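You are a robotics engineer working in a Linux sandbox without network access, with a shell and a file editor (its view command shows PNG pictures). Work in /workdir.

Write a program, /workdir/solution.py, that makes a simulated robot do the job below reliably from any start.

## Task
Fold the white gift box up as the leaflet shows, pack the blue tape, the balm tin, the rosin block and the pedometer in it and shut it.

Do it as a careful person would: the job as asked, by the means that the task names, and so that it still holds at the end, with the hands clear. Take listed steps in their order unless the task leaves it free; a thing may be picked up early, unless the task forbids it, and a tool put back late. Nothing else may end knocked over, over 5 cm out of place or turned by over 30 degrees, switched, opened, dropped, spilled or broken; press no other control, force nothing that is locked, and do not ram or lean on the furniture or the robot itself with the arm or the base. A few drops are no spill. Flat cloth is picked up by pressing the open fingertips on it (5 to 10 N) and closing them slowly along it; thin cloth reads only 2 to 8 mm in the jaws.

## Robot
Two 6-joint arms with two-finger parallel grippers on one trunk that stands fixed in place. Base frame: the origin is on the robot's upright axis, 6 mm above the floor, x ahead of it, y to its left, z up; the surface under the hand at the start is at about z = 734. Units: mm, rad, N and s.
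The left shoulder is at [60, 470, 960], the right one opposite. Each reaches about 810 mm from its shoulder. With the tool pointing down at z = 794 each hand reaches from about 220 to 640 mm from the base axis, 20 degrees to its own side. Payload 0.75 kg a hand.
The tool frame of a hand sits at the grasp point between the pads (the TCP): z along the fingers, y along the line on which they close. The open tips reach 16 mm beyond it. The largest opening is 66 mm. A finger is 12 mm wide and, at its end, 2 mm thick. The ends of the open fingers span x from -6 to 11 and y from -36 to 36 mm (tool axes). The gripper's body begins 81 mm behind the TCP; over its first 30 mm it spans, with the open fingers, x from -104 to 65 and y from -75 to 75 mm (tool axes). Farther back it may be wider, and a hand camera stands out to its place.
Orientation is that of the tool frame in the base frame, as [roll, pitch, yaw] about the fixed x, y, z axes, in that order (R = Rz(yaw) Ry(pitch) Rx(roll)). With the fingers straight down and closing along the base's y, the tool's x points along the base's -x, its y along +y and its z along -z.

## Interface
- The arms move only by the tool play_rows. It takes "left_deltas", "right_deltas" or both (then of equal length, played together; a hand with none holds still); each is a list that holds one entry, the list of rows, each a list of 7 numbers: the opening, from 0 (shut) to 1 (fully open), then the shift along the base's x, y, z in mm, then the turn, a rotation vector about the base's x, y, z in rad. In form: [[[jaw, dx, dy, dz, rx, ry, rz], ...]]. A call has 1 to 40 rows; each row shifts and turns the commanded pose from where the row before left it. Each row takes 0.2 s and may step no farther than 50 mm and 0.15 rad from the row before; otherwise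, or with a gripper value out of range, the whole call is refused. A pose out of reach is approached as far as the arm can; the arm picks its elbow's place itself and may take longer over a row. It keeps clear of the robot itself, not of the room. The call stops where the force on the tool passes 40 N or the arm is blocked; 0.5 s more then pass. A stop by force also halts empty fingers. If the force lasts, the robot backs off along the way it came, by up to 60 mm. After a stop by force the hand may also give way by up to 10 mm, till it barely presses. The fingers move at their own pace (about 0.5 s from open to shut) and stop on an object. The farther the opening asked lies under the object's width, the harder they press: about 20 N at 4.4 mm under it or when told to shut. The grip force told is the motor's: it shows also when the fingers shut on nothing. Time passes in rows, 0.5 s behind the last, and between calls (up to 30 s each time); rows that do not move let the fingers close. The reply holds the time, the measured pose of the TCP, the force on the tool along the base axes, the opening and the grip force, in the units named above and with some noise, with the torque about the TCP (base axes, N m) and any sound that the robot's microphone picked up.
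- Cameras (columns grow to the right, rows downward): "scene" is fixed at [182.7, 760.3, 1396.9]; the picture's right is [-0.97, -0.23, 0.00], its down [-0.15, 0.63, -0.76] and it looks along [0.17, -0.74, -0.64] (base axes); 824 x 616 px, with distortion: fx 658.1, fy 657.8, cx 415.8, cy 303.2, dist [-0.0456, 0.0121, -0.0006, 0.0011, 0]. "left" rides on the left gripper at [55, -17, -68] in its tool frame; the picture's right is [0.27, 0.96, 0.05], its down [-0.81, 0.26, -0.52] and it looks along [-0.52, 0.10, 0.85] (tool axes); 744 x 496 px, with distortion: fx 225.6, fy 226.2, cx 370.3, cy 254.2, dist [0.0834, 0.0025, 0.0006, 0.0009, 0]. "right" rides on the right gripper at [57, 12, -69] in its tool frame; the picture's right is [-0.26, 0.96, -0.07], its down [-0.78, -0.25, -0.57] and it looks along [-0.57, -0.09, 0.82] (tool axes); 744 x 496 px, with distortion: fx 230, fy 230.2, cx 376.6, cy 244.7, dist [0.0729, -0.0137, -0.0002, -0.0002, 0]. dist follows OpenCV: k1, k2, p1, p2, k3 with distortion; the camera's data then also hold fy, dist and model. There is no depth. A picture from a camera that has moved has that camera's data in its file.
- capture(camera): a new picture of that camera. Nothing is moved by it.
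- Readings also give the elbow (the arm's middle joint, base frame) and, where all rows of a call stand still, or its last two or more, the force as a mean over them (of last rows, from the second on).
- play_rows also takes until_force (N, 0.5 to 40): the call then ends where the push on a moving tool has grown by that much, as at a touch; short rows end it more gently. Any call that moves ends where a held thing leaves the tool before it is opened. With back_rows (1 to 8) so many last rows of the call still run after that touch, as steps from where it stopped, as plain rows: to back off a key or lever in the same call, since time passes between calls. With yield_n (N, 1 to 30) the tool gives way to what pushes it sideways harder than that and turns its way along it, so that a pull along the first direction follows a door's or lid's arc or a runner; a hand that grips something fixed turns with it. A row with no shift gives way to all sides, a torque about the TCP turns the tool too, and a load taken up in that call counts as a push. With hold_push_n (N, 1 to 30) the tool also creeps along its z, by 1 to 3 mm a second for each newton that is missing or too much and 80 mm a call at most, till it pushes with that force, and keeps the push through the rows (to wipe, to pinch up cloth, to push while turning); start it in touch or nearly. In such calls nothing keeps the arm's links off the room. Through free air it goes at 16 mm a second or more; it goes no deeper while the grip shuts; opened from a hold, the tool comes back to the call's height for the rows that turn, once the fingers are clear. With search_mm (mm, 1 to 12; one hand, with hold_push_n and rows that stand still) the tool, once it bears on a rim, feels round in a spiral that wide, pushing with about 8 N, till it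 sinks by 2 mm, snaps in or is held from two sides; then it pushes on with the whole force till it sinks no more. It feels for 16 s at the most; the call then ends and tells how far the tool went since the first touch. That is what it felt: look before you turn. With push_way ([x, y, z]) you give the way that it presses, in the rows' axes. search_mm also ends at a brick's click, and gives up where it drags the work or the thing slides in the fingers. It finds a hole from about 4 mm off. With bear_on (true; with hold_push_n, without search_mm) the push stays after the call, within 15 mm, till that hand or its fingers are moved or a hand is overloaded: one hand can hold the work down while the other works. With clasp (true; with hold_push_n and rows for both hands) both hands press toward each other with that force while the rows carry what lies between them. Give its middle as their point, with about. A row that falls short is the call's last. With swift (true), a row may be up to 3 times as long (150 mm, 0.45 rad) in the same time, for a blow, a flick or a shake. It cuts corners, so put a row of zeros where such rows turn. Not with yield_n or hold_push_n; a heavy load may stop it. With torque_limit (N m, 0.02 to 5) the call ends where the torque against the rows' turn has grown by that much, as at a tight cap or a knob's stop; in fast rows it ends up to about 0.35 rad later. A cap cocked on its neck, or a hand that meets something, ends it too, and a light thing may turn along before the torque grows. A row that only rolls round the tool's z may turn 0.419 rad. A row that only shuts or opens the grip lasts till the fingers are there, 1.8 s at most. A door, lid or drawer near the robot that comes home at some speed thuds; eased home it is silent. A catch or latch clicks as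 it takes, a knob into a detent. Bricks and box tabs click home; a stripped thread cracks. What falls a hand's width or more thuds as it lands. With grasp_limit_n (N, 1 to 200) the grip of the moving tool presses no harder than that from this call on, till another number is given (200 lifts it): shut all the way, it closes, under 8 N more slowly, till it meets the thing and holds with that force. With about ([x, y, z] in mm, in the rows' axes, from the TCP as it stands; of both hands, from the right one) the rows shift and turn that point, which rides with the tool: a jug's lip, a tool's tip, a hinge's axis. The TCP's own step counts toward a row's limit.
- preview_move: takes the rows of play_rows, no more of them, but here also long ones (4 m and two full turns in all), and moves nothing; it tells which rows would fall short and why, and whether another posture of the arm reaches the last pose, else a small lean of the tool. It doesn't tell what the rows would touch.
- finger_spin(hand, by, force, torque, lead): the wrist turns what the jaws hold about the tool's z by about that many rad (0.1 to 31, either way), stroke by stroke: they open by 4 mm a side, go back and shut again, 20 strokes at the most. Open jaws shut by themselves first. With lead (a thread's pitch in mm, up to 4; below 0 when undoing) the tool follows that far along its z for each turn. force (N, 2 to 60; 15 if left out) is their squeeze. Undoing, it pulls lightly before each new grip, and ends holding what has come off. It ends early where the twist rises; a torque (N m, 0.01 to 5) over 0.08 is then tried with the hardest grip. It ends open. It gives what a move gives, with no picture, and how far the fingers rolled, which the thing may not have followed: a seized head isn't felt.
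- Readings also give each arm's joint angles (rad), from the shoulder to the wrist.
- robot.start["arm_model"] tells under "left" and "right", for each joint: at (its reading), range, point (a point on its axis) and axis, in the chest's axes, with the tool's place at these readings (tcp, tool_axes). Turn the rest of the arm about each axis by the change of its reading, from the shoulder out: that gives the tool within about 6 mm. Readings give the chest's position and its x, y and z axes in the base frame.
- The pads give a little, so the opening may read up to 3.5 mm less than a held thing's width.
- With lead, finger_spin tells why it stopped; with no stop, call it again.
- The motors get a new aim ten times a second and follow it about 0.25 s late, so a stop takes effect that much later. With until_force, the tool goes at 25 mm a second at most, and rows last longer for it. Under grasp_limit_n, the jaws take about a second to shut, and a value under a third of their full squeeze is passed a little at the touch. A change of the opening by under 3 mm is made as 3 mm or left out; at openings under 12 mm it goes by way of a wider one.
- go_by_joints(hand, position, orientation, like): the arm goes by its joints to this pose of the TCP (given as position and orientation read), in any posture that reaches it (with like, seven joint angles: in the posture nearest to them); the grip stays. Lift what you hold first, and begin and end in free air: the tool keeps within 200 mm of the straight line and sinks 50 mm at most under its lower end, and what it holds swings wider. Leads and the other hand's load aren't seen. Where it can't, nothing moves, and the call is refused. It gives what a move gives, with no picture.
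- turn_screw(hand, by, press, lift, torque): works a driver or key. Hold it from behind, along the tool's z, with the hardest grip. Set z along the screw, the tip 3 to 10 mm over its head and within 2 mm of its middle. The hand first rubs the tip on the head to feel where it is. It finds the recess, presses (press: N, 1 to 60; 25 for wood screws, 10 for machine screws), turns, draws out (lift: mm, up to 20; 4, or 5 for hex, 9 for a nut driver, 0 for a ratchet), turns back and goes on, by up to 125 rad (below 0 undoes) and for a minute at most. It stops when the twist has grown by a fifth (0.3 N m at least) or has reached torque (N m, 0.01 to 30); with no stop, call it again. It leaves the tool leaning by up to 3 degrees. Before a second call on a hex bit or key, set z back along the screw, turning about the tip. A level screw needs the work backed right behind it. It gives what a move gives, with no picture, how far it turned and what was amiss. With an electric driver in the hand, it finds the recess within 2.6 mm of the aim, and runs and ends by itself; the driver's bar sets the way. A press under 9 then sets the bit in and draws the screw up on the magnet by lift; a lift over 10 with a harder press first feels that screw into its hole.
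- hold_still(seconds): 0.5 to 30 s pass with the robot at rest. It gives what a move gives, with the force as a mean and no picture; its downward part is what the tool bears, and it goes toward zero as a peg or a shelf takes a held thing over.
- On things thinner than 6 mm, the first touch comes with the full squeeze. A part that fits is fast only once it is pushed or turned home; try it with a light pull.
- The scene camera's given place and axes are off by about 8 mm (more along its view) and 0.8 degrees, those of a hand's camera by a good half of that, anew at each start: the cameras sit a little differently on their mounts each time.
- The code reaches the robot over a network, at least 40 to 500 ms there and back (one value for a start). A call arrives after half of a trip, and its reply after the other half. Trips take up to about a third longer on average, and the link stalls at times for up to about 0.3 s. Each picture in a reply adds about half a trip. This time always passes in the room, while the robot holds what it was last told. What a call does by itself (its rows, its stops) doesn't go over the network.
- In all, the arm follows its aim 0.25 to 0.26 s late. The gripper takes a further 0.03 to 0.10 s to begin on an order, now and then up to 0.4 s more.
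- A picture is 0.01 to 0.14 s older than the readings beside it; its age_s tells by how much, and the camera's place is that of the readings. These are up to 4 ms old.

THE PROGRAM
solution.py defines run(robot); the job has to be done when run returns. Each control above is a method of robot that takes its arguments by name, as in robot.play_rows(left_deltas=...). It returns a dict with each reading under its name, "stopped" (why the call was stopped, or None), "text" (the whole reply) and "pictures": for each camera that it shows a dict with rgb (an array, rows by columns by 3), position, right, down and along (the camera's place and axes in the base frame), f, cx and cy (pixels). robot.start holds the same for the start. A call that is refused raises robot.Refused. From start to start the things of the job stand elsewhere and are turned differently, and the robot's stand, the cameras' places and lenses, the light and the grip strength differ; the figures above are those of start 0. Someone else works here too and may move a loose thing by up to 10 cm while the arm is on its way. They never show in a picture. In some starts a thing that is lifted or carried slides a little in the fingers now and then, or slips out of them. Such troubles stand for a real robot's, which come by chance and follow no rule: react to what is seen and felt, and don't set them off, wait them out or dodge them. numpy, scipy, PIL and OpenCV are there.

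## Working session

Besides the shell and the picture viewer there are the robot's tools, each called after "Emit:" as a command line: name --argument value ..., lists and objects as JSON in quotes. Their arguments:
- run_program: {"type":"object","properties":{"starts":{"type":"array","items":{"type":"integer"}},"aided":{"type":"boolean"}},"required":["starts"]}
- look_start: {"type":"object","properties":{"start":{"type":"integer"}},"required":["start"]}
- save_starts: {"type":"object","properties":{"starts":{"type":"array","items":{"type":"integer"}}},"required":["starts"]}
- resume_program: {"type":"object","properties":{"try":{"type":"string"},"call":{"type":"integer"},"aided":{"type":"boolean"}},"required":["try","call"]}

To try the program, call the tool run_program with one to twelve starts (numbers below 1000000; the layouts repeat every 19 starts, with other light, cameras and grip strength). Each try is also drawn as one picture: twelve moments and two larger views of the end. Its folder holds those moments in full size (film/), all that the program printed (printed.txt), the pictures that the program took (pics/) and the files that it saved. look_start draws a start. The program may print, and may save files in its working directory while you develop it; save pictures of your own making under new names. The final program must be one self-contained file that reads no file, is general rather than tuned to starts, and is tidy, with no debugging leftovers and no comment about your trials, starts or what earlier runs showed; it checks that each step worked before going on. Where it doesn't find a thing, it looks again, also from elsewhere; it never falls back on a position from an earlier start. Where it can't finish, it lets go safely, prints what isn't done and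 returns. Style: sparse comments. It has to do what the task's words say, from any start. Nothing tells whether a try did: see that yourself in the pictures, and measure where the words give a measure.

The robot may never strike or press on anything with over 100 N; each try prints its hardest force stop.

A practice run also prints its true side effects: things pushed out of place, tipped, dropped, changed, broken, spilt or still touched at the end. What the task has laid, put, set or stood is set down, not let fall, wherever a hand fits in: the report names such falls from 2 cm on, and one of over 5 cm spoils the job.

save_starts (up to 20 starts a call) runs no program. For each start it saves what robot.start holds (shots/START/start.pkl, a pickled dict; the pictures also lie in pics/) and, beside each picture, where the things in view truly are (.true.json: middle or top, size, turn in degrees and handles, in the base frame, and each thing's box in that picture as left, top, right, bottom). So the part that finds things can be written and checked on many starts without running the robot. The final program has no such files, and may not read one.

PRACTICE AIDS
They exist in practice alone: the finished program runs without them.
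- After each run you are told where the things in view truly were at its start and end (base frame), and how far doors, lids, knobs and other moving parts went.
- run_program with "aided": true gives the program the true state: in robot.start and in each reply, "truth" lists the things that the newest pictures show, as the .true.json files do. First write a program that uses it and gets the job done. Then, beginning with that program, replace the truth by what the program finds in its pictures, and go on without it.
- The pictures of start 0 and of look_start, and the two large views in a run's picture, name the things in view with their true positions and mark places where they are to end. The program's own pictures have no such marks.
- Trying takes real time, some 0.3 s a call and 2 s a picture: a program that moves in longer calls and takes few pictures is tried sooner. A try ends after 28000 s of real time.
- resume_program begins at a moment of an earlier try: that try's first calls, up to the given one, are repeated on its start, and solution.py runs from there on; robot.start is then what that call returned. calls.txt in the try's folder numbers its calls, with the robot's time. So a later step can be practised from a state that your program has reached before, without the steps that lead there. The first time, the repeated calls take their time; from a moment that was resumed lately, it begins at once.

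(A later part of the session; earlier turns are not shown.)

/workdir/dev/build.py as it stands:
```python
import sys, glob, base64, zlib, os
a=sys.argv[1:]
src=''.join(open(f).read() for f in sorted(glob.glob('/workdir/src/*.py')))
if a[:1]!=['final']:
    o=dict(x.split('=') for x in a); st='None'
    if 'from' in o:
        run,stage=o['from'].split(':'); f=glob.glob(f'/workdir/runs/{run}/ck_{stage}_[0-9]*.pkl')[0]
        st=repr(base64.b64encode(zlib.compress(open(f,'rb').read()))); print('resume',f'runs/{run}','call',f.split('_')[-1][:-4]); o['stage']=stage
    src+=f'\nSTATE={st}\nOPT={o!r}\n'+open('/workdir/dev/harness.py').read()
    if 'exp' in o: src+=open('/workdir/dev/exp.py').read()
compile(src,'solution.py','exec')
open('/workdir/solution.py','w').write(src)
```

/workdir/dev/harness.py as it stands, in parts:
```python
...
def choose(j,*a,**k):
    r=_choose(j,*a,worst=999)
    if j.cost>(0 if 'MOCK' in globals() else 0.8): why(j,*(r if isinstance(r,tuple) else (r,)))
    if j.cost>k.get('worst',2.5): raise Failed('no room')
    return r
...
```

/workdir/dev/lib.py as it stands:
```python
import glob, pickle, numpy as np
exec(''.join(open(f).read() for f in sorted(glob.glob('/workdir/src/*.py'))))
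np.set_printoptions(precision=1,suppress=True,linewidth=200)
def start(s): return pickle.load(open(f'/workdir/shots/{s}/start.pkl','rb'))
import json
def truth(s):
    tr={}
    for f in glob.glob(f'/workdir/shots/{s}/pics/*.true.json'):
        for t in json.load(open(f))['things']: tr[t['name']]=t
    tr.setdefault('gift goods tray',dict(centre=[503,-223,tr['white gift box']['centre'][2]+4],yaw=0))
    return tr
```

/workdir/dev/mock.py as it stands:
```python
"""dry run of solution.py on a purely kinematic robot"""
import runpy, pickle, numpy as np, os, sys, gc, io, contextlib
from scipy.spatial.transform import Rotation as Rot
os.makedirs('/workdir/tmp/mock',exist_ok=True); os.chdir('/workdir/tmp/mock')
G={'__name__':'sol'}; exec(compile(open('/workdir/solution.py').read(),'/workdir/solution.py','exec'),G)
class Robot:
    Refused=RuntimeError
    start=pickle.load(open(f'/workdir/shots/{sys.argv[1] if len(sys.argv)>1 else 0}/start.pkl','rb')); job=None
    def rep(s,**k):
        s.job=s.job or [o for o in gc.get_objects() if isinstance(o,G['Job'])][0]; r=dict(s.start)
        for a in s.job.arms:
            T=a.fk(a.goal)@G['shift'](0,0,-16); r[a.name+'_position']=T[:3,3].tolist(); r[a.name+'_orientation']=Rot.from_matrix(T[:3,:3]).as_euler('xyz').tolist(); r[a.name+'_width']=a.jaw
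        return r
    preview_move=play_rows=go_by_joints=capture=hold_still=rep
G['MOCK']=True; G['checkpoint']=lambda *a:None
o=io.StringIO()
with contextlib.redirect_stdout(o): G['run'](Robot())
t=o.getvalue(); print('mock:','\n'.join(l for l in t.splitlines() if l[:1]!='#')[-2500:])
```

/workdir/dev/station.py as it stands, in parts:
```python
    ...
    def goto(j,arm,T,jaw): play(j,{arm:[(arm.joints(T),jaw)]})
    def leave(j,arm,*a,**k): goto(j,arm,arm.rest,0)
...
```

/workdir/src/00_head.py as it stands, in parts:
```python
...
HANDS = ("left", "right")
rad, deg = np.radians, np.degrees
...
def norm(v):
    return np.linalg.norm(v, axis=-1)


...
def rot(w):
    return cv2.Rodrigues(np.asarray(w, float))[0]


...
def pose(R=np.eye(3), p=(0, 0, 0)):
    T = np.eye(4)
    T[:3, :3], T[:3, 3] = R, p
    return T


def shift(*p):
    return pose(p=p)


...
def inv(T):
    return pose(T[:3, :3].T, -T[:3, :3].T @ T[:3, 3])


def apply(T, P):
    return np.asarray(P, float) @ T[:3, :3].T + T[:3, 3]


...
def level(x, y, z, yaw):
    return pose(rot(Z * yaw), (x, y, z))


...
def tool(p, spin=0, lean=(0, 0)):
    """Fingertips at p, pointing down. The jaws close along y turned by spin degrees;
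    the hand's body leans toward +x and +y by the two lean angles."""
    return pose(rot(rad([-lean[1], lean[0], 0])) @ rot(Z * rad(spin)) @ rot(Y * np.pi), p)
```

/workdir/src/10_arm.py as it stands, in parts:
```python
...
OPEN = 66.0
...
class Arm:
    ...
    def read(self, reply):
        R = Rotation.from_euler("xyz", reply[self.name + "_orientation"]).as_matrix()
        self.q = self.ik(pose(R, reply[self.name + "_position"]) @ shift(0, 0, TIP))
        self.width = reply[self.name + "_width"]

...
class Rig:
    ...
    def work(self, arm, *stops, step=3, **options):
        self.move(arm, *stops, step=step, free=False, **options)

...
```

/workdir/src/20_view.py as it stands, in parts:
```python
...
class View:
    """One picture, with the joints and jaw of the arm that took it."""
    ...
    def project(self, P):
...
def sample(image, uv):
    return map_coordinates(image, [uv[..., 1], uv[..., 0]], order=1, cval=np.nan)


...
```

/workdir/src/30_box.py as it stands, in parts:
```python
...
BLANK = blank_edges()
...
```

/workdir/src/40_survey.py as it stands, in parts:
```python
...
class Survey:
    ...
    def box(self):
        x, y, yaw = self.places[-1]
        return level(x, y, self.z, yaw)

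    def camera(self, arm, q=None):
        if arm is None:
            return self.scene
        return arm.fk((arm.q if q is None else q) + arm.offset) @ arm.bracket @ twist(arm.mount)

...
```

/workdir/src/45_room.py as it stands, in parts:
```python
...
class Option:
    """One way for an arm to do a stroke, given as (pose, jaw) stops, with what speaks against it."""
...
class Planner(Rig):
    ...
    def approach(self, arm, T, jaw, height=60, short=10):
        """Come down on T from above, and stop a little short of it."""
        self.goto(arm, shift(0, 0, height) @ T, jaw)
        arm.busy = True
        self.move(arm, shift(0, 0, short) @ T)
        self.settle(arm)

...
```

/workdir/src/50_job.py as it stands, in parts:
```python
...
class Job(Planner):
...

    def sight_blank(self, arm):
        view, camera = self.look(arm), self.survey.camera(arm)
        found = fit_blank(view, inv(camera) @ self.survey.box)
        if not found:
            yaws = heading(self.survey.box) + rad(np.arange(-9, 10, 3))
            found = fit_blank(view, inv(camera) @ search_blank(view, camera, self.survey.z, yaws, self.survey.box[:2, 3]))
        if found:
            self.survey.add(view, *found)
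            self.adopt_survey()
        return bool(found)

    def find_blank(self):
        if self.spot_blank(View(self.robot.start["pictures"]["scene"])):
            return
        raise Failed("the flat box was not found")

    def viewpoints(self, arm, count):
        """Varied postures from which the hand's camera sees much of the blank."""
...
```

View /workdir/tmp/a.png

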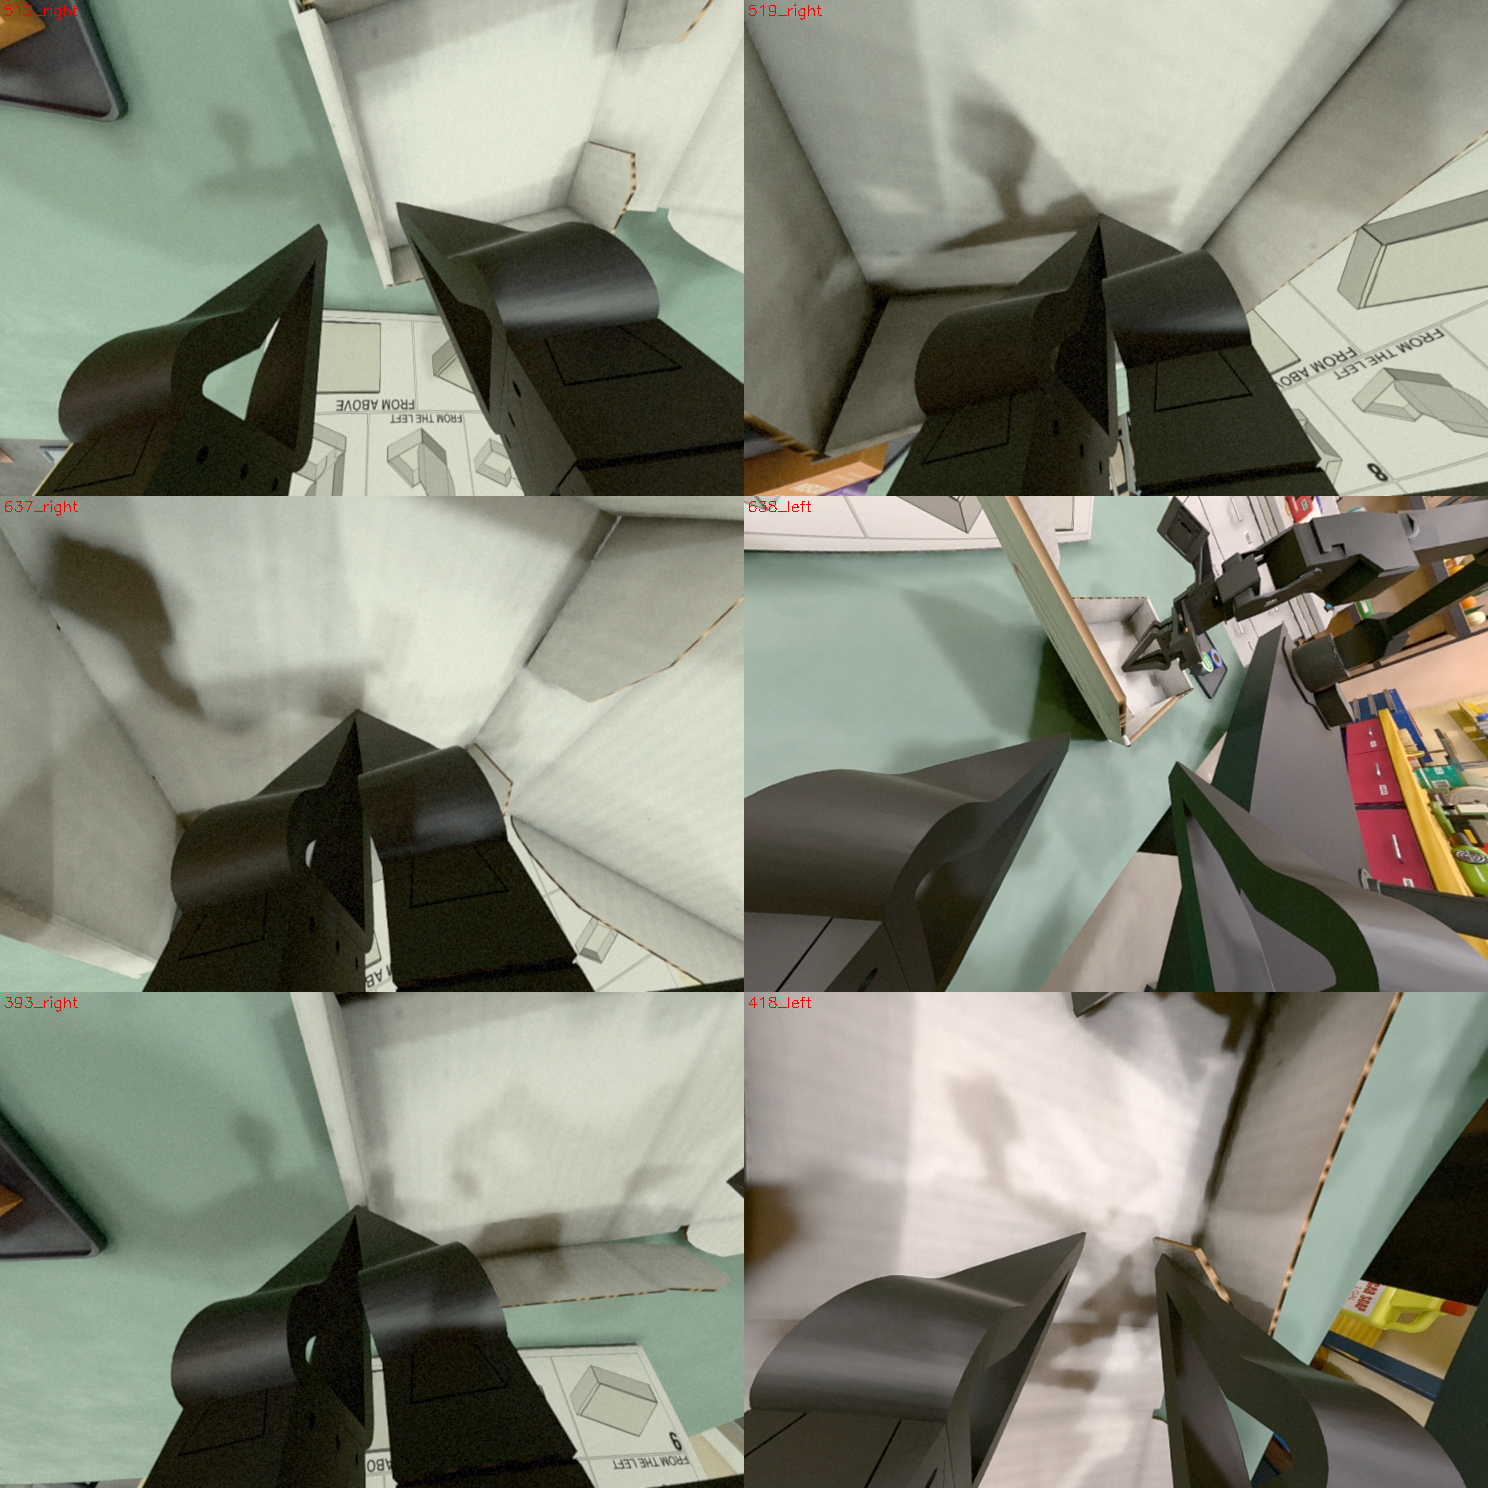

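```bash
cd /workdir && for d in runs/004_start* runs/005_start* runs/010_start0 runs/056_start0; do echo $d $(ls -l --time-style=full-iso $d/calls.txt $d/solution.py | awk '{print $7}') $(wc -l < $d/calls.txt) $(ls $d/pics/*.png | wc -l); done; ls -l --time-style=full-iso runs/003_start9/calls.txt runs/055_start0/calls.txt runs/009_start0/calls.txt; tail -3 runs/056_start0/calls.txt | cut -c1-300; cat tmp/top.py
```

```text
runs/004_start0 00:00:00.000000000 00:31:11.707623471 190 55
runs/004_start16 00:00:00.000000000 00:31:13.434255168 190 55
runs/004_start2 00:00:00.000000000 00:31:13.386626841 190 55
runs/005_start0 00:00:00.000000000 00:42:30.871538000 192 55
runs/005_start16 00:00:00.000000000 00:42:32.838727523 192 55
runs/010_start0 00:00:00.000000000 01:08:03.188061597 95 35
runs/056_start0 00:00:00.000000000 04:53:53.404953881 696 81
-rw-r--r-- 1 agent agent   313 1970-01-01 00:00:00.000000000 +0000 runs/003_start9/calls.txt
-rw-r--r-- 1 agent agent 14918 1970-01-01 00:00:00.000000000 +0000 runs/055_start0/calls.txt
694 1596.0 s play_rows
695 1601.9 s hold_still
696 1602.2 s capture
exec(open('/workdir/dev/lib.py').read())
o=[]
for s in range(19):
    st=start(s); tr=truth(s); b=tr['white gift box']; B=level(*b['centre'],rad(b['yaw']))
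    v=View(st['pictures']['scene']); C=camera_pose(st['pictures']['scene'])
    f=fit_blank(v,inv(C)@search_blank(v,C,742,rad(np.arange(-60,60,4))))
    if f: C=B@inv(f[0])
    else: print(s,'no fit')
    xs,ys=np.meshgrid(np.arange(850,100,-4.),np.arange(650,-550,-4.),indexing='ij')
    uv=v.project(apply(inv(C),np.stack([xs,ys,xs*0+B[2,3]],-1)))
    im=np.nan_to_num(np.stack([sample(v.rgb[...,i],uv) for i in (2,1,0)],-1)).astype(np.uint8).copy()
    px=lambda P:np.int32(np.c_[(650-P[:,1])/4,(850-P[:,0])/4])
    H=np.insert(np.array(HALF_OUTLINE),2,0,1); H=np.vstack([H,H[::-1]*(-1,1,1)])
    cv2.polylines(im,[px(apply(level(385,90,0,rad(8)),H))],True,(0,0,255))
    t=tr['gift goods tray']; cv2.polylines(im,[px(apply(level(*t['centre'],rad(t['yaw'])),[(85,100,0),(-85,100,0),(-85,-100,0),(85,-100,0)]))],True,(0,255,255))
    cv2.putText(im,str(s),(3,15),0,0.5,(0,0,255),2); o.append(im)
o.append(o[0]*0); cv2.imwrite('tmp/a.png',np.vstack([np.hstack(o[i:i+5]) for i in range(0,20,5)]))ls: cannot access 'runs/009_start0/calls.txt': No such file or directory
```

```bash
cd /workdir && grep -n "lever(j\|drag2(j" runs/029_start0/solution.py runs/028_start0/solution.py | cut -c1-220; head -c 1500 runs/029_start0/printed.txt; cat runs/058_start0/pics/732_right.json; cat dev/p; python3 - <<'E'
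import pickle
s=pickle.load(open('/workdir/shots/0/start.pkl','rb')); print(s.keys(), s['pictures']['left'].keys())
E
```

```text
runs/029_start0/solution.py:894:def lever(j,arm,name,G=5,to=36):
runs/029_start0/solution.py:921:    L,R=j.arms; drag2(j,380,95,9,11); checkpoint(j,'placed')
runs/029_start0/solution.py:922:    lever(j,L,'left side'); lever(j,R,'right side'); checkpoint(j,'levered')
runs/029_start0/solution.py:926:def drag2(j,x,y,yaw,F=7):
runs/028_start0/solution.py:894:def lever(j,arm,name,G=5,to=32):
runs/028_start0/solution.py:921:    L,R=j.arms; drag2(j,385,95,8); checkpoint(j,'placed')
runs/028_start0/solution.py:922:    lever(j,L,'left side'); lever(j,R,'right side'); checkpoint(j,'levered')
runs/028_start0/solution.py:926:def drag2(j,x,y,yaw,F=7):
#94 drag:  B(400,103,735,4,0) l(-51,156,1.4)e(-5,5,-0)w0g14F(-2,-2,-13)15 r(6,-164,0.7)e(-4,1,-1)w0g16F(5,-2,-10)25
#115 36: Ls=38 Rs=7 B=12 F=4 B(380,97,785,5,38) l(62,3,135.2)e(0,3,9)w37g4F(-4,-3,-5)32
#117 18: Ls=20 Rs=4 F=4 B=5 B(392,98,763,5,20) l(97,4,76.7)e(6,4,10)w32g4F(-6,-4,-6)19
#123 rest: Ls=13 B(395,95,735,5,0) l(99,0,106.5)e(0,-0,0)w66g0F(0,-0,-0)15
#140 36: Rs=36 Ls=37 B=11 F=4 B(410,97,783,5,36) r(-50,5,129.7)e(5,5,6)w30g1F(4,-1,-0)28
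#146 rest: Rs=9 Ls=20 B(388,99,735,6,0) r(-61,1,163.8)e(-0,0,-0)w66g0F(0,0,-0)12
#158 45: Ls=47 Rs=9 B(388,99,735,6,0) r(-88,6,32.8)e(2,6,5)w51g2F(2,-6,5)13
#160 90: Ls=92 Rs=9 B(388,99,735,6,0) r(-56,5,42.4)e(2,5,4)w51g2F(3,-4,1)22
#162 135: Ls=134 Rs=9 B(388,99,735,6,0) r(-31,4,32.4)e(-0,4,4)w51g1F(4,-1,-3)22
#164 152: Ls=142 Lb=-16 Rs=9 Lf=-16 B(388,100,735,6,0) r(-27,4,28.6)e(-3,4,9)w51g2F(4,-2,-7)25
#166 160: Ls=146 Lb=-28 Rs=9 Lf=-28 B(388,100,735,6,0) r(-25,5,26.2)e(-4,5,12)w52g3F(6,2,-11)28
File "e3:923 > fold_side:919 > leave:692 > sync:305 > g:799 > call:68 > _answer:54 Refused('it found no way there; nothing moved')
{"position": [291.0, 32.6, 898.6], "right": [0.4907, 0.8622, 0.1257], "down": [0.6763, -0.4679, 0.5688], "along": [0.5494, -0.1941, -0.8128], "f": 230.0, "cx": 376.6, "cy": 244.7, "fy": 230.2, "dist": [0.0729, -0.0137, -0.0002, -0.0002, 0], "model": "radial", "age_s": 0.038}#!/usr/bin/env bash
cd /workdir/dev && (echo "from ed import *"; cat) | python3 -
dict_keys(['stopped', 'text', 't', 'left_position', 'left_orientation', 'left_wrist_force', 'left_torque', 'left_width', 'left_finger_force', 'left_joint angles', 'left_elbow', 'right_position', 'right_orientation', 'right_wrist_force', 'right_torque', 'right_width', 'right_finger_force', 'right_joint angles', 'right_elbow', 'chest position', 'chest axes', 'pictures', 'arm_model']) dict_keys(['position', 'right', 'down', 'along', 'f', 'cx', 'cy', 'fy', 'dist', 'model', 'age_s', 'rgb'])
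```

```bash
cd /workdir && head -c 400 runs/028_start0/printed.txt; echo; grep -h "carried\|pinch" runs/04*/printed.txt runs/05*/printed.txt | cut -c1-200 | head -8; grep -h "held thing" runs/054*/printed.txt | cut -c1-400; grep -h "click" runs/044*/printed.txt | cut -c1-300; grep -h -i "stopped\|cut short" runs/0[2-5]*/printed.txt | cut -c1-260 | head -8
```

```text
#77 drag:  B(404,105,735,0,0) l(-62,137,1.3)e(-4,1,-0)w0g14F(-0,-0,-9)14 r(64,-156,0.9)e(-4,2,-1)w0g16F(5,-1,-6)23
cost 1.00 | l j1 0.00 q3 0.1 room 89 0 | r j1 0.19 q3 0.0 room 21 (-119, 0, -45, 20, 0) | apart 43
#90 held:  B(403,100,735,0,0) l(-37,151,62.9)e(-0,-0,0)w0g15F(0,1,-0)9 r(-117,0,3.1)e(-3,-4,-0)w0g16F(1,4,-23)32
#100 pre:  B(402,100,735,0,0) l(101,2,1.1)e(0,2,-0)w58g5F(-5,0,-2)25
#102
#345 carried:  B(417,73,735,3,0) l(-53,70,63.9)e(0,-0,-0)w0g16F(0,0,0)9 r(-0,-84,86.3)e(0,0,0)w36g0F(0,0,0)8
#391 pinch:  B(404,56,735,3,0) r(-83,-40,23.0)e(-1,-0,-2)w2g20F(0,-1,2)20
#391 pinch: Ls=89 Lf=90 Lb=87 Rb=88 I=91 T=88 F=89 Rs=89 B(405,56,735,3,0) r(-83,-41,23.1)e(-1,-1,-2)w2g20F(0,-1,2)20
#393 pinch: Ls=89 Lb=87 Lf=90 Rb=88 I=91 F=89 T=88 Rs=89 B(405,56,735,3,0) r(-81,-21,13.7)e(0,-1,-0)w2g20F(0,2,-1)14
#439 pinch:  B(397,44,735,3,0) l(102,218,98.7)e(-0,-0,-1)w2g20F(0,0,1)15
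#476 pinch: B=27 B(390,35,735,3,0) l(-103,232,77.9)e(-0,0,-2)w0g14F(-1,4,3)10
#439 carried: Rf=90 B(394,53,735,22,0) r(1,-84,88.3)e(0,0,0)w36g0F(0,0,0)8
#449 pinch:  B(392,52,735,22,0) l(103,193,125.2)e(-0,-0,-0)w2g20F(0,1,0)9
   [ 609 stopped in row 8 (right hand): the held thing left the tool; the commanded pose is now the measured one ]
   [ 314 heard: click, click ]
   [ 101 stopped in row 30 (left hand): the force on the tool passed its limit at 40 N (the readings are from after the stop); the commanded pose is now the me ]
File "e5:688 > e7:720 > work:274 > move:271 > play:265 Failed('a move was cut short (stopped in row 30 (left hand): the force on the to
125.2    [ 119 stopped in row 8 (left hand): the force on the tool passed its limit at 40 N (the readings are from after the stop) (hand on the other arm); the comma ]
File "e7:724 > back:720 > move:271 > play:265 Failed('a move was cut short (stopped in row 8 (left hand): the force on the too
   [ 196 stopped in row 31 (right hand): the force on the tool passed its limit at 40 N (the readings are from after the stop); the commanded pose is now the m ]
File "e3:928 > <lambda>:925 > ears:957 > work:280 > move:277 > play:271 Failed('a move was cut short (stopped in row 31 (right hand): the force on the t
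   [ 264 stopped in row 7 (right hand): the force on the tool passed its limit at 40 N (the readings are from after the stop); the commanded pose is now the measured one ]
File "e3:929 > <lambda>:927 > roll:986 > approach:690 > move:277 > play:271 Failed('a move was cut short (stopped in row 7 (right hand): the force on the to
```

```bash
cd /workdir && mkdir -p old && cp -r src old/src_ctx5 && cp dev/harness.py old/harness_ctx5.py && cp dev/exp.py old/exp_ctx5.py && cat > dev/exp.py <<'E'
def e1(j):
    views=[View(p,dict(zip(HANDS,j.arms)).get(n)) for n,p in j.robot.start['pictures'].items()]
    look=j.look
    j.look=lambda arm=None:(views.append(look(arm)),views[-1])[1]
    j.find_blank()
    for arm in j.arms:
        ok=[]
        for T in j.viewpoints(arm,6):
            j.goto(arm,T,OPEN); ok.append(int(j.sight_blank(arm)))
        for spin in (120,-30):
            j.goto(arm,tool((350,250*arm.side,j.table+290),spin*arm.side),OPEN); ok.append(int(j.sight_blank(arm)))
        print(ok,arm.offset*1000,arm.mount)
    j.look()
    print(j.survey.z,j.survey.places,np.sqrt(np.mean(j.survey.misses**2)))
    del j.look
    pickle.dump(dict(box=j.box.place,views=[dict(rgb=cv2.imencode('.png',v.rgb.round().astype(np.uint8))[1],focal=v.focal,centre=v.centre,dist=v.dist,name=v.arm.name if v.arm else 'scene',camera=j.survey.camera(v.arm,v.q if v.arm else None)) for v in views]),open('views.pkl','wb'))
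    arm=j.right
    def tray():
        t=[t for t in j.robot.capture(camera='right').get('truth',[dict(name='tray',centre=(330,-230,0),yaw=0,tilt=0)]) if 'tray' in t['name']][0]; print(t['centre'],t['yaw'],t['tilt']); return level(*t['centre'][:2],j.table,rad(t['yaw']))
    if 'MOCK' not in globals() and tray()[1,3]<-120: return
    for d in (-150,120):
        T=tray(); way=Y*np.sign(d); u=way@T[:3,:3]; tips=[]
        for s in (-22,22):
            line=np.cross(u,Z)*s-np.arange(150)[:,None]*u
            tips.append(apply(T,line[(abs(line[:,:2])<(85,100)).all(1)][-1]))
        a=tips[1]-tips[0]; p=np.mean(tips,0)+Z*4
        o=j.choose([Option(arm,[(tool(p+way*k,deg(np.arctan2(a[1],a[0]))+sp)@pose(rot(Y*rad(l))),norm(a)) for k in (-18,abs(d)-6)],(l/60)**2) for sp in (90,-90) for l in (0,-15,15)])
        j.approach(arm,*o.stops[0],50,0); j.work(arm,o.stops[1],step=6); j.work(arm,shift(*(-way*10))@arm.target); j.leave(arm,120)
    tray()
E
python3 dev/build.py exp=e1 to=none && sed -i "s/def sight_blank(self, arm):/def sight_blank(self, arm):/" src/50_job.py && python3 dev/mock.py 5
```

```text
mock: [1, 0, 0, 0, 0, 0, 0, 0] [  20.3  -16.    -5.1  -74.4   37.9 -114.5] [ 0.   0.  -0.   0.2  0.  -2.2]
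[0, 0, 0, 0, 0, 0, 0, 0] [0. 0. 0. 0. 0. 0.] [0. 0. 0. 0. 0. 0.]
746.1343725968128 [array([350.1, 335.2,  -0.1])] 33.97394590835669
(330, -230, 0) 0 0
(330, -230, 0) 0 0
(330, -230, 0) 0 0
```

Emit:
run_program --starts '[5,6,8,15,18]' --aided true

```text
start 5: the program ran to its end; ended at 90 s after 39 calls; force stops 0; side effects: none; picture: runs/060_start5/film.png
truly, at the start (base frame, mm): white gift box middle [344.0, 336.0, 750.0], turned -4.0 degrees; blue tape middle [385.0, -99.0, 763.0], turned 88.0 degrees; white gift box inside top [345.0, 337.0, 752.0], turned -4.0 degrees; balm tin middle [461.0, -76.0, 763.0], turned -35.0 degrees; rosin block middle [415.0, 11.0, 763.0], turned -3.0 degrees; pedometer middle [341.0, -38.0, 762.0], turned -78.0 degrees; gift goods tray middle [405.0, -39.0, 754.0], turned 40.0 degrees; white gift box front wall middle [338.0, 225.0, 750.0], turned to -0.0 degrees (shut 90.0, open 0.0); white gift box wall top middle [336.0, 198.0, 750.0], turned to -0.0 degrees (shut 90.0, open 0.0); white gift box inner wall middle [334.0, 171.0, 750.0], turned to 0.0 degrees (shut 90.0, open 0.0); white gift box right front ear middle [443.0, 217.0, 750.0], turned to -0.0 degrees (shut 90.0, open 0.0); white gift box left front ear middle [232.0, 230.0, 750.0], turned to -0.0 degrees (shut 90.0, open 0.0); white gift box right side middle [450.0, 329.0, 750.0], turned to 0.0 degrees (shut 90.0, open 0.0); white gift box left side middle [239.0, 342.0, 750.0], turned to 0.0 degrees (shut 90.0, open 0.0); white gift box back wall middle [351.0, 446.0, 750.0], turned to -0.0 degrees (shut 90.0, open 0.0); white gift box right back ear middle [457.0, 439.0, 750.0], turned to 0.0 degrees (shut 90.0, open 0.0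)
truly, at the end (base frame, mm): white gift box middle [344.0, 336.0, 750.0], turned -4.0 degrees; blue tape middle [385.0, -99.0, 763.0], turned 88.0 degrees; white gift box inside top [345.0, 337.0, 752.0], turned -4.0 degrees; balm tin middle [461.0, -76.0, 763.0], turned -35.0 degrees; rosin block middle [415.0, 11.0, 763.0], turned -3.0 degrees; pedometer middle [341.0, -38.0, 762.0], turned -78.0 degrees; white gift box front wall middle [338.0, 225.0, 750.0], turned to -0.0 degrees (shut 90.0, open 0.0); white gift box wall top middle [336.0, 198.0, 750.0], turned to -0.0 degrees (shut 90.0, open 0.0); white gift box inner wall middle [334.0, 171.0, 750.0], turned to 0.0 degrees (shut 90.0, open 0.0); white gift box right front ear middle [443.0, 217.0, 750.0], turned to -0.0 degrees (shut 90.0, open 0.0); white gift box left front ear middle [232.0, 230.0, 750.0], turned to -0.0 degrees (shut 90.0, open 0.0); white gift box right side middle [450.0, 329.0, 750.0], turned to 0.0 degrees (shut 90.0, open 0.0); white gift box left side middle [239.0, 342.0, 750.0], turned to 0.0 degrees (shut 90.0, open 0.0); white gift box back wall middle [351.0, 446.0, 750.0], turned to -0.0 degrees (shut 90.0, open 0.0); white gift box right back ear middle [457.0, 439.0, 750.0], turned to 0.0 degrees (shut 90.0, open 0.0); gift goods tray middle [405.0, -39.0, 754.0], turned 40.0 degrees
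truly, parts that move: white gift box front wall turns from 90 (shut) to 0 (open) degrees: -0 at the start, -0 to -0 on the way, -0 at the end; white gift box wall top turns from 90 (shut) to 0 (open) degrees: -0 at the start, -0 to -0 on the way, -0 at the end; white gift box inner wall turns from 90 (shut) to 0 (open) degrees: 0 at the start, 0 to 0 on the way, 0 at the end; white gift box right front ear turns from 90 (shut) to 0 (open) degrees: -0 at the start, -0 to -0 on the way, -0 at the end; white gift box left front ear turns from 90 (shut) to 0 (open) degrees: -0 at the start, -0 to -0 on the way, -0 at the end; white gift box right side turns from 90 (shut) to 0 (open) degrees: 0 at the start, 0 to 0 on the way, 0 at the end; white gift box left side turns from 90 (shut) to 0 (open) degrees: 0 at the start, 0 to 0 on the way, 0 at the end; white gift box back wall turns from 90 (shut) to 0 (open) degrees: -0 at the start, -0 to -0 on the way, -0 at the end
[1, 1, 1, 1, 1, 1, 1, 1] [-6.3 -5.   6.8 19.6 -1.   8.7] [-0.   0.  -0.   3.5  0.1  7.3]
[1, 1, 1, 1, 1, 1, 0, 0] [-12.    5.9  -4.6  20.5  31.4  23.5] [ 0.  -0.  -0.   1.9  2.8  6.1]
750.6794881659681 [array([343. , 335.1,  -0.1])] 0.5375519005139271
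[405.0, -39.0, 754.0] 40.0 0
[405.0, -39.0, 754.0] 40.0 0
cost 5.58 | r j2 -0.22 q3 0.2 room 72 
File "e1:959 > choose:902 Failed('no room')

start 6: the program ran to its end; ended at 100 s after 38 calls; force stops 0; side effects: none; picture: runs/060_start6/film.png
truly, at the start (base frame, mm): white gift box middle [305.0, 100.0, 736.0], turned -35.0 degrees; blue tape middle [375.0, -230.0, 748.0], turned -106.0 degrees; white gift box inside top [306.0, 101.0, 737.0], turned -35.0 degrees; balm tin middle [310.0, -219.0, 748.0], turned 64.0 degrees; rosin block middle [281.0, -302.0, 748.0], turned -12.0 degrees; pedometer middle [358.0, -314.0, 747.0], turned 123.0 degrees; white gift box right front ear middle [327.0, -53.0, 736.0], turned to -0.0 degrees (shut 90.0, open 0.0); white gift box front wall middle [241.0, 9.0, 736.0], turned to -0.0 degrees (shut 90.0, open 0.0); white gift box wall top middle [226.0, -13.0, 736.0], turned to -0.0 degrees (shut 90.0, open 0.0); white gift box inner wall middle [210.0, -35.0, 736.0], turned to 0.0 degrees (shut 90.0, open 0.0); white gift box right side middle [391.0, 39.0, 736.0], turned to 0.0 degrees (shut 90.0, open 0.0); white gift box left front ear middle [154.0, 69.0, 736.0], turned to -0.0 degrees (shut 90.0, open 0.0); white gift box left side middle [219.0, 161.0, 736.0], turned to 0.0 degrees (shut 90.0, open 0.0); white gift box right back ear middle [455.0, 129.0, 736.0], turned to 0.0 degrees (shut 90.0, open 0.0); white gift box back wall middle [369.0, 191.0, 736.0], turned to -0.0 degrees (shut 90.0, open 0.0); gift goods tray middle [335.0, -275.0, 739.0], turned 165.0 degrees
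truly, at the end (base frame, mm): white gift box middle [305.0, 100.0, 736.0], turned -35.0 degrees; blue tape middle [375.0, -230.0, 748.0], turned -106.0 degrees; white gift box inside top [306.0, 101.0, 737.0], turned -35.0 degrees; balm tin middle [310.0, -219.0, 748.0], turned 64.0 degrees; rosin block middle [281.0, -302.0, 748.0], turned -12.0 degrees; pedometer middle [358.0, -314.0, 747.0], turned 123.0 degrees; gift goods tray middle [335.0, -275.0, 739.0], turned 165.0 degrees; white gift box back wall middle [369.0, 191.0, 736.0], turned to -0.0 degrees (shut 90.0, open 0.0); white gift box left back ear middle [282.0, 251.0, 736.0], turned to 0.0 degrees (shut 90.0, open 0.0); white gift box lid middle [430.0, 277.0, 736.0], turned to 0.0 degrees (shut 90.0, open 0.0); white gift box left lid wing middle [353.0, 335.0, 736.0], turned to 0.0 degrees (shut 90.0, open 0.0); white gift box right back ear middle [455.0, 129.0, 736.0], turned to 0.0 degrees (shut 90.0, open 0.0); white gift box left side middle [219.0, 161.0, 736.0], turned to 0.0 degrees (shut 90.0, open 0.0); white gift box right lid wing middle [510.0, 224.0, 736.0], turned to 0.0 degrees (shut 90.0, open 0.0); white gift box lid flap middle [488.0, 359.0, 736.0], turned to 0.0 degrees (shut 90.0, open 0.0); white gift box right front ear middle [327.0, -53.0, 736.0], turned to -0.0 degrees (shut 90.0, open 0.0)
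truly, parts that move: white gift box right front ear turns from 90 (shut) to 0 (open) degrees: -0 at the start, -0 to -0 on the way, -0 at the end; white gift box front wall turns from 90 (shut) to 0 (open) degrees: -0 at the start, -0 to -0 on the way, -0 at the end; white gift box wall top turns from 90 (shut) to 0 (open) degrees: -0 at the start, -0 to -0 on the way, -0 at the end; white gift box inner wall turns from 90 (shut) to 0 (open) degrees: 0 at the start, 0 to 0 on the way, 0 at the end; white gift box right side turns from 90 (shut) to 0 (open) degrees: 0 at the start, 0 to 0 on the way, 0 at the end; white gift box left front ear turns from 90 (shut) to 0 (open) degrees: -0 at the start, -0 to -0 on the way, -0 at the end; white gift box left side turns from 90 (shut) to 0 (open) degrees: 0 at the start, 0 to 0 on the way, 0 at the end; white gift box right back ear turns from 90 (shut) to 0 (open) degrees: 0 at the start, 0 to 0 on the way, 0 at the end
[1, 1, 1, 1, 1, 0, 1, 1] [-9.8  0.5  1.4 23.4 -2.  14.1] [ 0.   0.  -0.   4.1 -1.5  8.9]
[1, 1, 0, 1, 1, 1, 0, 0] [  4.4   2.8  -4.3  10.1 -26.2 -14.2] [ 0.   0.   0.   2.5 -0.3  3.9]
735.391847073636 [array([306.9, 102.9,  -0.6])] 0.31578694206035934
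[335.0, -275.0, 739.0] 165.0 0

start 8: the program ran to its end; ended at 104 s after 37 calls; force stops 0; side effects: none; picture: runs/060_start8/film.png
truly, at the start (base frame, mm): white gift box middle [320.0, 102.0, 736.0], turned -9.0 degrees; blue tape middle [461.0, -290.0, 748.0], turned -8.0 degrees; white gift box inside top [320.0, 104.0, 737.0], turned -9.0 degrees; balm tin middle [380.0, -179.0, 748.0], turned 179.0 degrees; rosin block middle [389.0, -257.0, 748.0], turned 99.0 degrees; pedometer middle [445.0, -153.0, 747.0], turned -63.0 degrees; white gift box front wall middle [303.0, -7.0, 736.0], turned to -0.0 degrees (shut 90.0, open 0.0); white gift box right front ear middle [407.0, -25.0, 736.0], turned to -0.0 degrees (shut 90.0, open 0.0); white gift box wall top middle [299.0, -35.0, 736.0], turned to -0.0 degrees (shut 90.0, open 0.0); white gift box right side middle [425.0, 86.0, 736.0], turned to 0.0 degrees (shut 90.0, open 0.0); white gift box inner wall middle [295.0, -61.0, 736.0], turned to 0.0 degrees (shut 90.0, open 0.0); white gift box left front ear middle [199.0, 7.0, 736.0], turned to -0.0 degrees (shut 90.0, open 0.0); white gift box left side middle [216.0, 118.0, 736.0], turned to 0.0 degrees (shut 90.0, open 0.0); white gift box back wall middle [337.0, 211.0, 736.0], turned to -0.0 degrees (shut 90.0, open 0.0); white gift box right back ear middle [441.0, 195.0, 736.0], turned to 0.0 degrees (shut 90.0, open 0.0); gift goods tray middle [423.0, -227.0, 739.0], turned 10.0 degrees
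truly, at the end (base frame, mm): white gift box middle [320.0, 102.0, 736.0], turned -9.0 degrees; blue tape middle [461.0, -290.0, 748.0], turned -8.0 degrees; white gift box inside top [320.0, 104.0, 737.0], turned -9.0 degrees; balm tin middle [380.0, -179.0, 748.0], turned 179.0 degrees; rosin block middle [389.0, -257.0, 748.0], turned 99.0 degrees; pedometer middle [445.0, -153.0, 747.0], turned -63.0 degrees; white gift box back wall middle [337.0, 211.0, 736.0], turned to -0.0 degrees (shut 90.0, open 0.0); white gift box lid middle [353.0, 316.0, 736.0], turned to 0.0 degrees (shut 90.0, open 0.0); gift goods tray middle [423.0, -227.0, 739.0], turned 10.0 degrees; white gift box right back ear middle [441.0, 195.0, 736.0], turned to 0.0 degrees (shut 90.0, open 0.0); white gift box right lid wing middle [448.0, 304.0, 736.0], turned to 0.0 degrees (shut 90.0, open 0.0); white gift box left lid wing middle [259.0, 333.0, 736.0], turned to 0.0 degrees (shut 90.0, open 0.0); white gift box left back ear middle [233.0, 227.0, 736.0], turned to 0.0 degrees (shut 90.0, open 0.0); white gift box lid flap middle [369.0, 415.0, 736.0], turned to 0.0 degrees (shut 90.0, open 0.0); gift box leaflet middle [626.0, 203.0, 867.0], turned -82.0 degrees; white gift box right side middle [425.0, 86.0, 736.0], turned to 0.0 degrees (shut 90.0, open 0.0)
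truly, parts that move: white gift box front wall turns from 90 (shut) to 0 (open) degrees: -0 at the start, -0 to -0 on the way, -0 at the end; white gift box right front ear turns from 90 (shut) to 0 (open) degrees: -0 at the start, -0 to -0 on the way, -0 at the end; white gift box wall top turns from 90 (shut) to 0 (open) degrees: -0 at the start, -0 to -0 on the way, -0 at the end; white gift box right side turns from 90 (shut) to 0 (open) degrees: 0 at the start, 0 to 0 on the way, 0 at the end; white gift box inner wall turns from 90 (shut) to 0 (open) degrees: 0 at the start, 0 to 0 on the way, 0 at the end; white gift box left front ear turns from 90 (shut) to 0 (open) degrees: -0 at the start, -0 to -0 on the way, -0 at the end; white gift box left side turns from 90 (shut) to 0 (open) degrees: 0 at the start, 0 to 0 on the way, 0 at the end; white gift box back wall turns from 90 (shut) to 0 (open) degrees: -0 at the start, -0 to -0 on the way, -0 at the end
[1, 1, 1, 1, 1, 1, 1, 1] [  1.8 -14.3   2.9 -45.9  34.    8.1] [-0.  -0.  -0.   1.3 -5.2 -1.8]
[1, 1, 1, 1, 1, 1, 0, 0] [ 11.3   4.7   0.8 -14.5 -10.  -11.4] [ 0.   0.   0.   1.5 -0.1  0.2]
736.1265237234913 [array([316.6, 102.9,  -0.1])] 0.9851649685152685
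[423.0, -227.0, 739.0] 10.0 0

start 15: the program ran to its end; ended at 112 s after 41 calls; force stops 0; side effects: none; picture: runs/060_start15/film.png
truly, at the start (base frame, mm): white gift box middle [439.0, 281.0, 745.0], turned -27.0 degrees; blue tape middle [409.0, -143.0, 757.0], turned 143.0 degrees; white gift box inside top [440.0, 283.0, 746.0], turned -27.0 degrees; balm tin middle [515.0, -146.0, 757.0], turned 24.0 degrees; rosin block middle [456.0, -60.0, 757.0], turned 109.0 degrees; pedometer middle [532.0, -62.0, 756.0], turned 20.0 degrees; gift goods tray middle [473.0, -99.0, 748.0], turned -11.0 degrees; white gift box left front ear middle [294.0, 229.0, 745.0], turned to -0.0 degrees (shut 90.0, open 0.0); white gift box front wall middle [389.0, 182.0, 745.0], turned to -0.0 degrees (shut 90.0, open 0.0); white gift box wall top middle [377.0, 158.0, 745.0], turned to -0.0 degrees (shut 90.0, open 0.0); white gift box left side middle [345.0, 329.0, 745.0], turned to 0.0 degrees (shut 90.0, open 0.0); white gift box inner wall middle [365.0, 134.0, 745.0], turned to 0.0 degrees (shut 90.0, open 0.0); white gift box right front ear middle [483.0, 133.0, 745.0], turned to -0.0 degrees (shut 90.0, open 0.0); white gift box right side middle [534.0, 234.0, 745.0], turned to 0.0 degrees (shut 90.0, open 0.0); white gift box left back ear middle [395.0, 427.0, 745.0], turned to 0.0 degrees (shut 90.0, open 0.0); white gift box back wall middle [489.0, 380.0, 745.0], turned to -0.0 degrees (shut 90.0, open 0.0)
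truly, at the end (base frame, mm): white gift box middle [439.0, 281.0, 745.0], turned -27.0 degrees; blue tape middle [409.0, -143.0, 757.0], turned 143.0 degrees; white gift box inside top [440.0, 283.0, 746.0], turned -27.0 degrees; balm tin middle [515.0, -146.0, 757.0], turned 24.0 degrees; rosin block middle [456.0, -60.0, 757.0], turned 109.0 degrees; pedometer middle [532.0, -62.0, 756.0], turned 20.0 degrees; gift goods tray middle [473.0, -99.0, 748.0], turned -11.0 degrees; white gift box right front ear middle [483.0, 133.0, 745.0], turned to -0.0 degrees (shut 90.0, open 0.0); white gift box inner wall middle [365.0, 134.0, 745.0], turned to 0.0 degrees (shut 90.0, open 0.0); white gift box wall top middle [377.0, 158.0, 745.0], turned to -0.0 degrees (shut 90.0, open 0.0); white gift box front wall middle [389.0, 182.0, 745.0], turned to -0.0 degrees (shut 90.0, open 0.0); white gift box right side middle [534.0, 234.0, 745.0], turned to 0.0 degrees (shut 90.0, open 0.0); white gift box left front ear middle [294.0, 229.0, 745.0], turned to -0.0 degrees (shut 90.0, open 0.0); white gift box left side middle [345.0, 329.0, 745.0], turned to 0.0 degrees (shut 90.0, open 0.0); white gift box right back ear middle [583.0, 332.0, 745.0], turned to 0.0 degrees (shut 90.0, open 0.0); white gift box left back ear middle [395.0, 427.0, 745.0], turned to 0.0 degrees (shut 90.0, open 0.0)
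truly, parts that move: white gift box left front ear turns from 90 (shut) to 0 (open) degrees: -0 at the start, -0 to -0 on the way, -0 at the end; white gift box front wall turns from 90 (shut) to 0 (open) degrees: -0 at the start, -0 to -0 on the way, -0 at the end; white gift box wall top turns from 90 (shut) to 0 (open) degrees: -0 at the start, -0 to -0 on the way, -0 at the end; white gift box left side turns from 90 (shut) to 0 (open) degrees: 0 at the start, 0 to 0 on the way, 0 at the end; white gift box inner wall turns from 90 (shut) to 0 (open) degrees: 0 at the start, 0 to 0 on the way, 0 at the end; white gift box right front ear turns from 90 (shut) to 0 (open) degrees: -0 at the start, -0 to -0 on the way, -0 at the end; white gift box right side turns from 90 (shut) to 0 (open) degrees: 0 at the start, 0 to 0 on the way, 0 at the end; white gift box left back ear turns from 90 (shut) to 0 (open) degrees: 0 at the start, 0 to 0 on the way, 0 at the end
[1, 1, 1, 1, 1, 1, 1, 1] [ 10.9   4.6  -8.3 -52.4  27.6  -6.8] [ 0.   0.  -0.   2.1  0.8 -6.6]
[1, 1, 1, 1, 1, 1, 0, 0] [ 21.3  -1.4   7.2 -45.4 -33.4  23.2] [ 0.  -0.  -0.   3.6  2.7  2.2]
744.1478442226022 [array([438. , 281.9,  -0.5])] 0.4511485531565327
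[473.0, -99.0, 748.0] -11.0 0
[473.0, -99.0, 748.0] -11.0 0
cost 1.54 | r j1 -0.03 q3 0.3 room 89 
File "e1:960 > approach:736 > move:275 > play:259 Failed("a pose is out of the right arm's reach")

start 18: the program ran to its end; ended at 0 s after 0 calls; force stops 0; side effects: none; picture: runs/060_start18/film.png
truly, at the start (base frame, mm): white gift box middle [476.0, 126.0, 746.0], turned -3.0 degrees; blue tape middle [497.0, -283.0, 758.0], turned -49.0 degrees; white gift box inside top [476.0, 128.0, 747.0], turned -3.0 degrees; balm tin middle [439.0, -265.0, 758.0], turned -167.0 degrees; rosin block middle [499.0, -138.0, 758.0], turned -109.0 degrees; pedometer middle [578.0, -207.0, 757.0], turned -117.0 degrees; white gift box left side middle [370.0, 132.0, 746.0], turned to 0.0 degrees (shut 90.0, open 0.0); white gift box left front ear middle [364.0, 20.0, 746.0], turned to -0.0 degrees (shut 90.0, open 0.0); white gift box front wall middle [470.0, 16.0, 746.0], turned to -0.0 degrees (shut 90.0, open 0.0); white gift box left back ear middle [376.0, 242.0, 746.0], turned to 0.0 degrees (shut 90.0, open 0.0); white gift box wall top middle [468.0, -12.0, 746.0], turned to -0.0 degrees (shut 90.0, open 0.0); white gift box inner wall middle [467.0, -38.0, 746.0], turned to 0.0 degrees (shut 90.0, open 0.0); white gift box back wall middle [482.0, 237.0, 746.0], turned to -0.0 degrees (shut 90.0, open 0.0); white gift box right side middle [581.0, 121.0, 746.0], turned to 0.0 degrees (shut 90.0, open 0.0); white gift box right front ear middle [575.0, 8.0, 746.0], turned to -0.0 degrees (shut 90.0, open 0.0); white gift box left lid wing middle [392.0, 351.0, 746.0], turned to 0.0 degrees (shut 90.0, open 0.0)
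truly, at the end (base frame, mm): white gift box middle [476.0, 126.0, 746.0], turned -3.0 degrees; blue tape middle [497.0, -283.0, 758.0], turned -49.0 degrees; white gift box inside top [476.0, 128.0, 747.0], turned -3.0 degrees; balm tin middle [439.0, -265.0, 758.0], turned -167.0 degrees; rosin block middle [499.0, -138.0, 758.0], turned -109.0 degrees; pedometer middle [578.0, -207.0, 757.0], turned -117.0 degrees; white gift box left side middle [370.0, 132.0, 746.0], turned to 0.0 degrees (shut 90.0, open 0.0); white gift box left front ear middle [364.0, 20.0, 746.0], turned to -0.0 degrees (shut 90.0, open 0.0); white gift box front wall middle [470.0, 16.0, 746.0], turned to -0.0 degrees (shut 90.0, open 0.0); white gift box left back ear middle [376.0, 242.0, 746.0], turned to 0.0 degrees (shut 90.0, open 0.0); white gift box wall top middle [468.0, -12.0, 746.0], turned to -0.0 degrees (shut 90.0, open 0.0); white gift box inner wall middle [467.0, -38.0, 746.0], turned to 0.0 degrees (shut 90.0, open 0.0); white gift box back wall middle [482.0, 237.0, 746.0], turned to -0.0 degrees (shut 90.0, open 0.0); white gift box right side middle [581.0, 121.0, 746.0], turned to 0.0 degrees (shut 90.0, open 0.0); white gift box right front ear middle [575.0, 8.0, 746.0], turned to -0.0 degrees (shut 90.0, open 0.0); white gift box left lid wing middle [392.0, 351.0, 746.0], turned to 0.0 degrees (shut 90.0, open 0.0)
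truly, parts that move: white gift box left side turns from 90 (shut) to 0 (open) degrees: 0 at the start, 0 to 0 on the way, 0 at the end; white gift box left front ear turns from 90 (shut) to 0 (open) degrees: -0 at the start, -0 to -0 on the way, -0 at the end; white gift box front wall turns from 90 (shut) to 0 (open) degrees: -0 at the start, -0 to -0 on the way, -0 at the end; white gift box left back ear turns from 90 (shut) to 0 (open) degrees: 0 at the start, 0 to 0 on the way, 0 at the end; white gift box wall top turns from 90 (shut) to 0 (open) degrees: -0 at the start, -0 to -0 on the way, -0 at the end; white gift box inner wall turns from 90 (shut) to 0 (open) degrees: 0 at the start, 0 to 0 on the way, 0 at the end; white gift box back wall turns from 90 (shut) to 0 (open) degrees: -0 at the start, -0 to -0 on the way, -0 at the end; white gift box right side turns from 90 (shut) to 0 (open) degrees: 0 at the start, 0 to 0 on the way, 0 at the end
File "e1:937 > find_blank:787 Failed('the flat box was not found')
```

```bash
cd /workdir && cat >> dev/lib.py <<'E'
def views(run):
    d=pickle.load(open(f'/workdir/runs/{run}/views.pkl','rb')); o=[]
    for v in d['views']:
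        w=View.__new__(View); w.__dict__.update(v); w.rgb=cv2.imdecode(v['rgb'],1).astype(np.float32); w.red=w.rgb[...,0]; o.append(w)
    return d['box'],o
E
cat > tmp/m1.py <<'E'
exec(open('/workdir/dev/lib.py').read())
np.set_printoptions(precision=2)
o=[]
for s in (5,6,8,15):
    B,vs=views(f'060_start{s}')
    for v in vs:
        px=lambda P:np.stack([sample(v.rgb[...,i],v.project(apply(inv(v.camera)@B,P))) for i in range(3)],-1)
        a,b=px(BLANK[0]-8*BLANK[2]),px(BLANK[0]+12*BLANK[2]); ok=(a[:,0]>b[:,0]*1.15)&(b[:,1]>60)
        if ok.sum()>30:
            f=lambda a:np.r_[np.median(np.log(a[ok][:,1:]/a[ok][:,:1]),0),np.median(a[ok][:,1])]
            if s in (5,6): print(s,v.name,ok.sum(),f(a),f(b))
    o+=[cv2.resize(vs[i].rgb[...,::-1],(372,248),interpolation=cv2.INTER_AREA) for i in (3,9,17,18)]
cv2.imwrite('tmp/a.png',np.vstack([np.hstack(o[i:i+4]) for i in range(0,len(o),4)]))
E
python3 tmp/m1.py
```

```text
5 scene 577 [ -0.11  -0.18 204.09] [  0.1   -0.04 150.45]
5 right 64 [ -0.04  -0.16 178.37] [  0.13  -0.06 119.82]
5 left 431 [  0.02  -0.09 185.17] [  0.22   0.02 138.83]
5 left 292 [  0.02  -0.09 196.82] [  0.22   0.02 148.03]
5 left 255 [  0.03  -0.08 216.39] [  0.22   0.03 160.84]
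5 left 248 [  0.02  -0.08 214.97] [  0.22   0.03 147.  ]
5 left 279 [  0.02  -0.09 218.28] [  0.22   0.02 163.  ]
5 left 213 [  0.02  -0.09 199.  ] [  0.22   0.02 149.44]
5 left 182 [  0.02  -0.08 200.12] [  0.22   0.03 151.  ]
5 left 394 [  0.02  -0.08 216.  ] [  0.22   0.03 163.  ]
5 left 326 [  0.02  -0.09 230.15] [  0.22   0.02 172.72]
5 right 349 [ -0.03  -0.12 208.3 ] [  0.13  -0.04 161.39]
5 right 228 [ -0.03  -0.13 185.3 ] [  0.14  -0.02 136.67]
5 right 504 [ -0.03  -0.12 198.91] [  0.13  -0.04 152.  ]
5 right 298 [ -0.03  -0.12 208.19] [  0.14  -0.04 155.55]
5 right 457 [ -0.03  -0.12 198.58] [  0.14  -0.03 149.  ]
5 right 232 [ -0.03  -0.13 202.84] [  0.14  -0.03 150.28]
5 scene 585 [ -0.11  -0.18 207.26] [  0.1   -0.04 154.17]
6 scene 370 [ -0.1   -0.09 203.63] [  0.15   0.04 146.  ]
6 left 324 [ -0.06  -0.02 223.85] [  0.2    0.12 159.62]
6 left 166 [ -0.06  -0.02 205.35] [  0.23   0.13 138.76]
6 left 130 [ -0.06  -0.02 189.06] [  0.25   0.15 116.1 ]
6 left 307 [ -0.06  -0.02 201.08] [  0.23   0.14 136.46]
6 left 301 [ -0.06  -0.02 201.49] [  0.19   0.11 144.31]
6 left 293 [ -0.06  -0.02 207.64] [  0.23   0.13 140.66]
6 left 121 [ -0.06  -0.02 210.13] [  0.23   0.14 142.96]
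6 left 232 [ -0.06  -0.02 218.77] [  0.2    0.12 157.98]
6 left 368 [ -0.06  -0.02 198.  ] [  0.21   0.13 136.64]
6 right 310 [ -0.13  -0.13 195.48] [  0.09  -0.01 136.68]
6 right 212 [ -0.13  -0.13 174.  ] [  0.11  -0.01 120.58]
6 right 135 [ -0.13  -0.13 180.25] [  0.08  -0.04 123.49]
6 right 156 [ -0.13  -0.13 191.  ] [  0.11   0.   134.  ]
6 right 291 [ -0.13  -0.13 195.71] [  0.09  -0.02 132.  ]
6 right 267 [ -0.13  -0.13 179.84] [  0.11  -0.   114.59]
6 right 51 [ -0.13  -0.13 187.05] [  0.12   0.01 129.44]
6 right 94 [ -0.13  -0.13 177.  ] [  0.11   0.01 123.44]
6 scene 415 [ -0.1   -0.09 204.09] [  0.14   0.03 144.41][ WARN:0@0.768] global loadsave.cpp:1063 imwrite_ Unsupported depth image for selected encoder is fallbacked to CV_8U.
```

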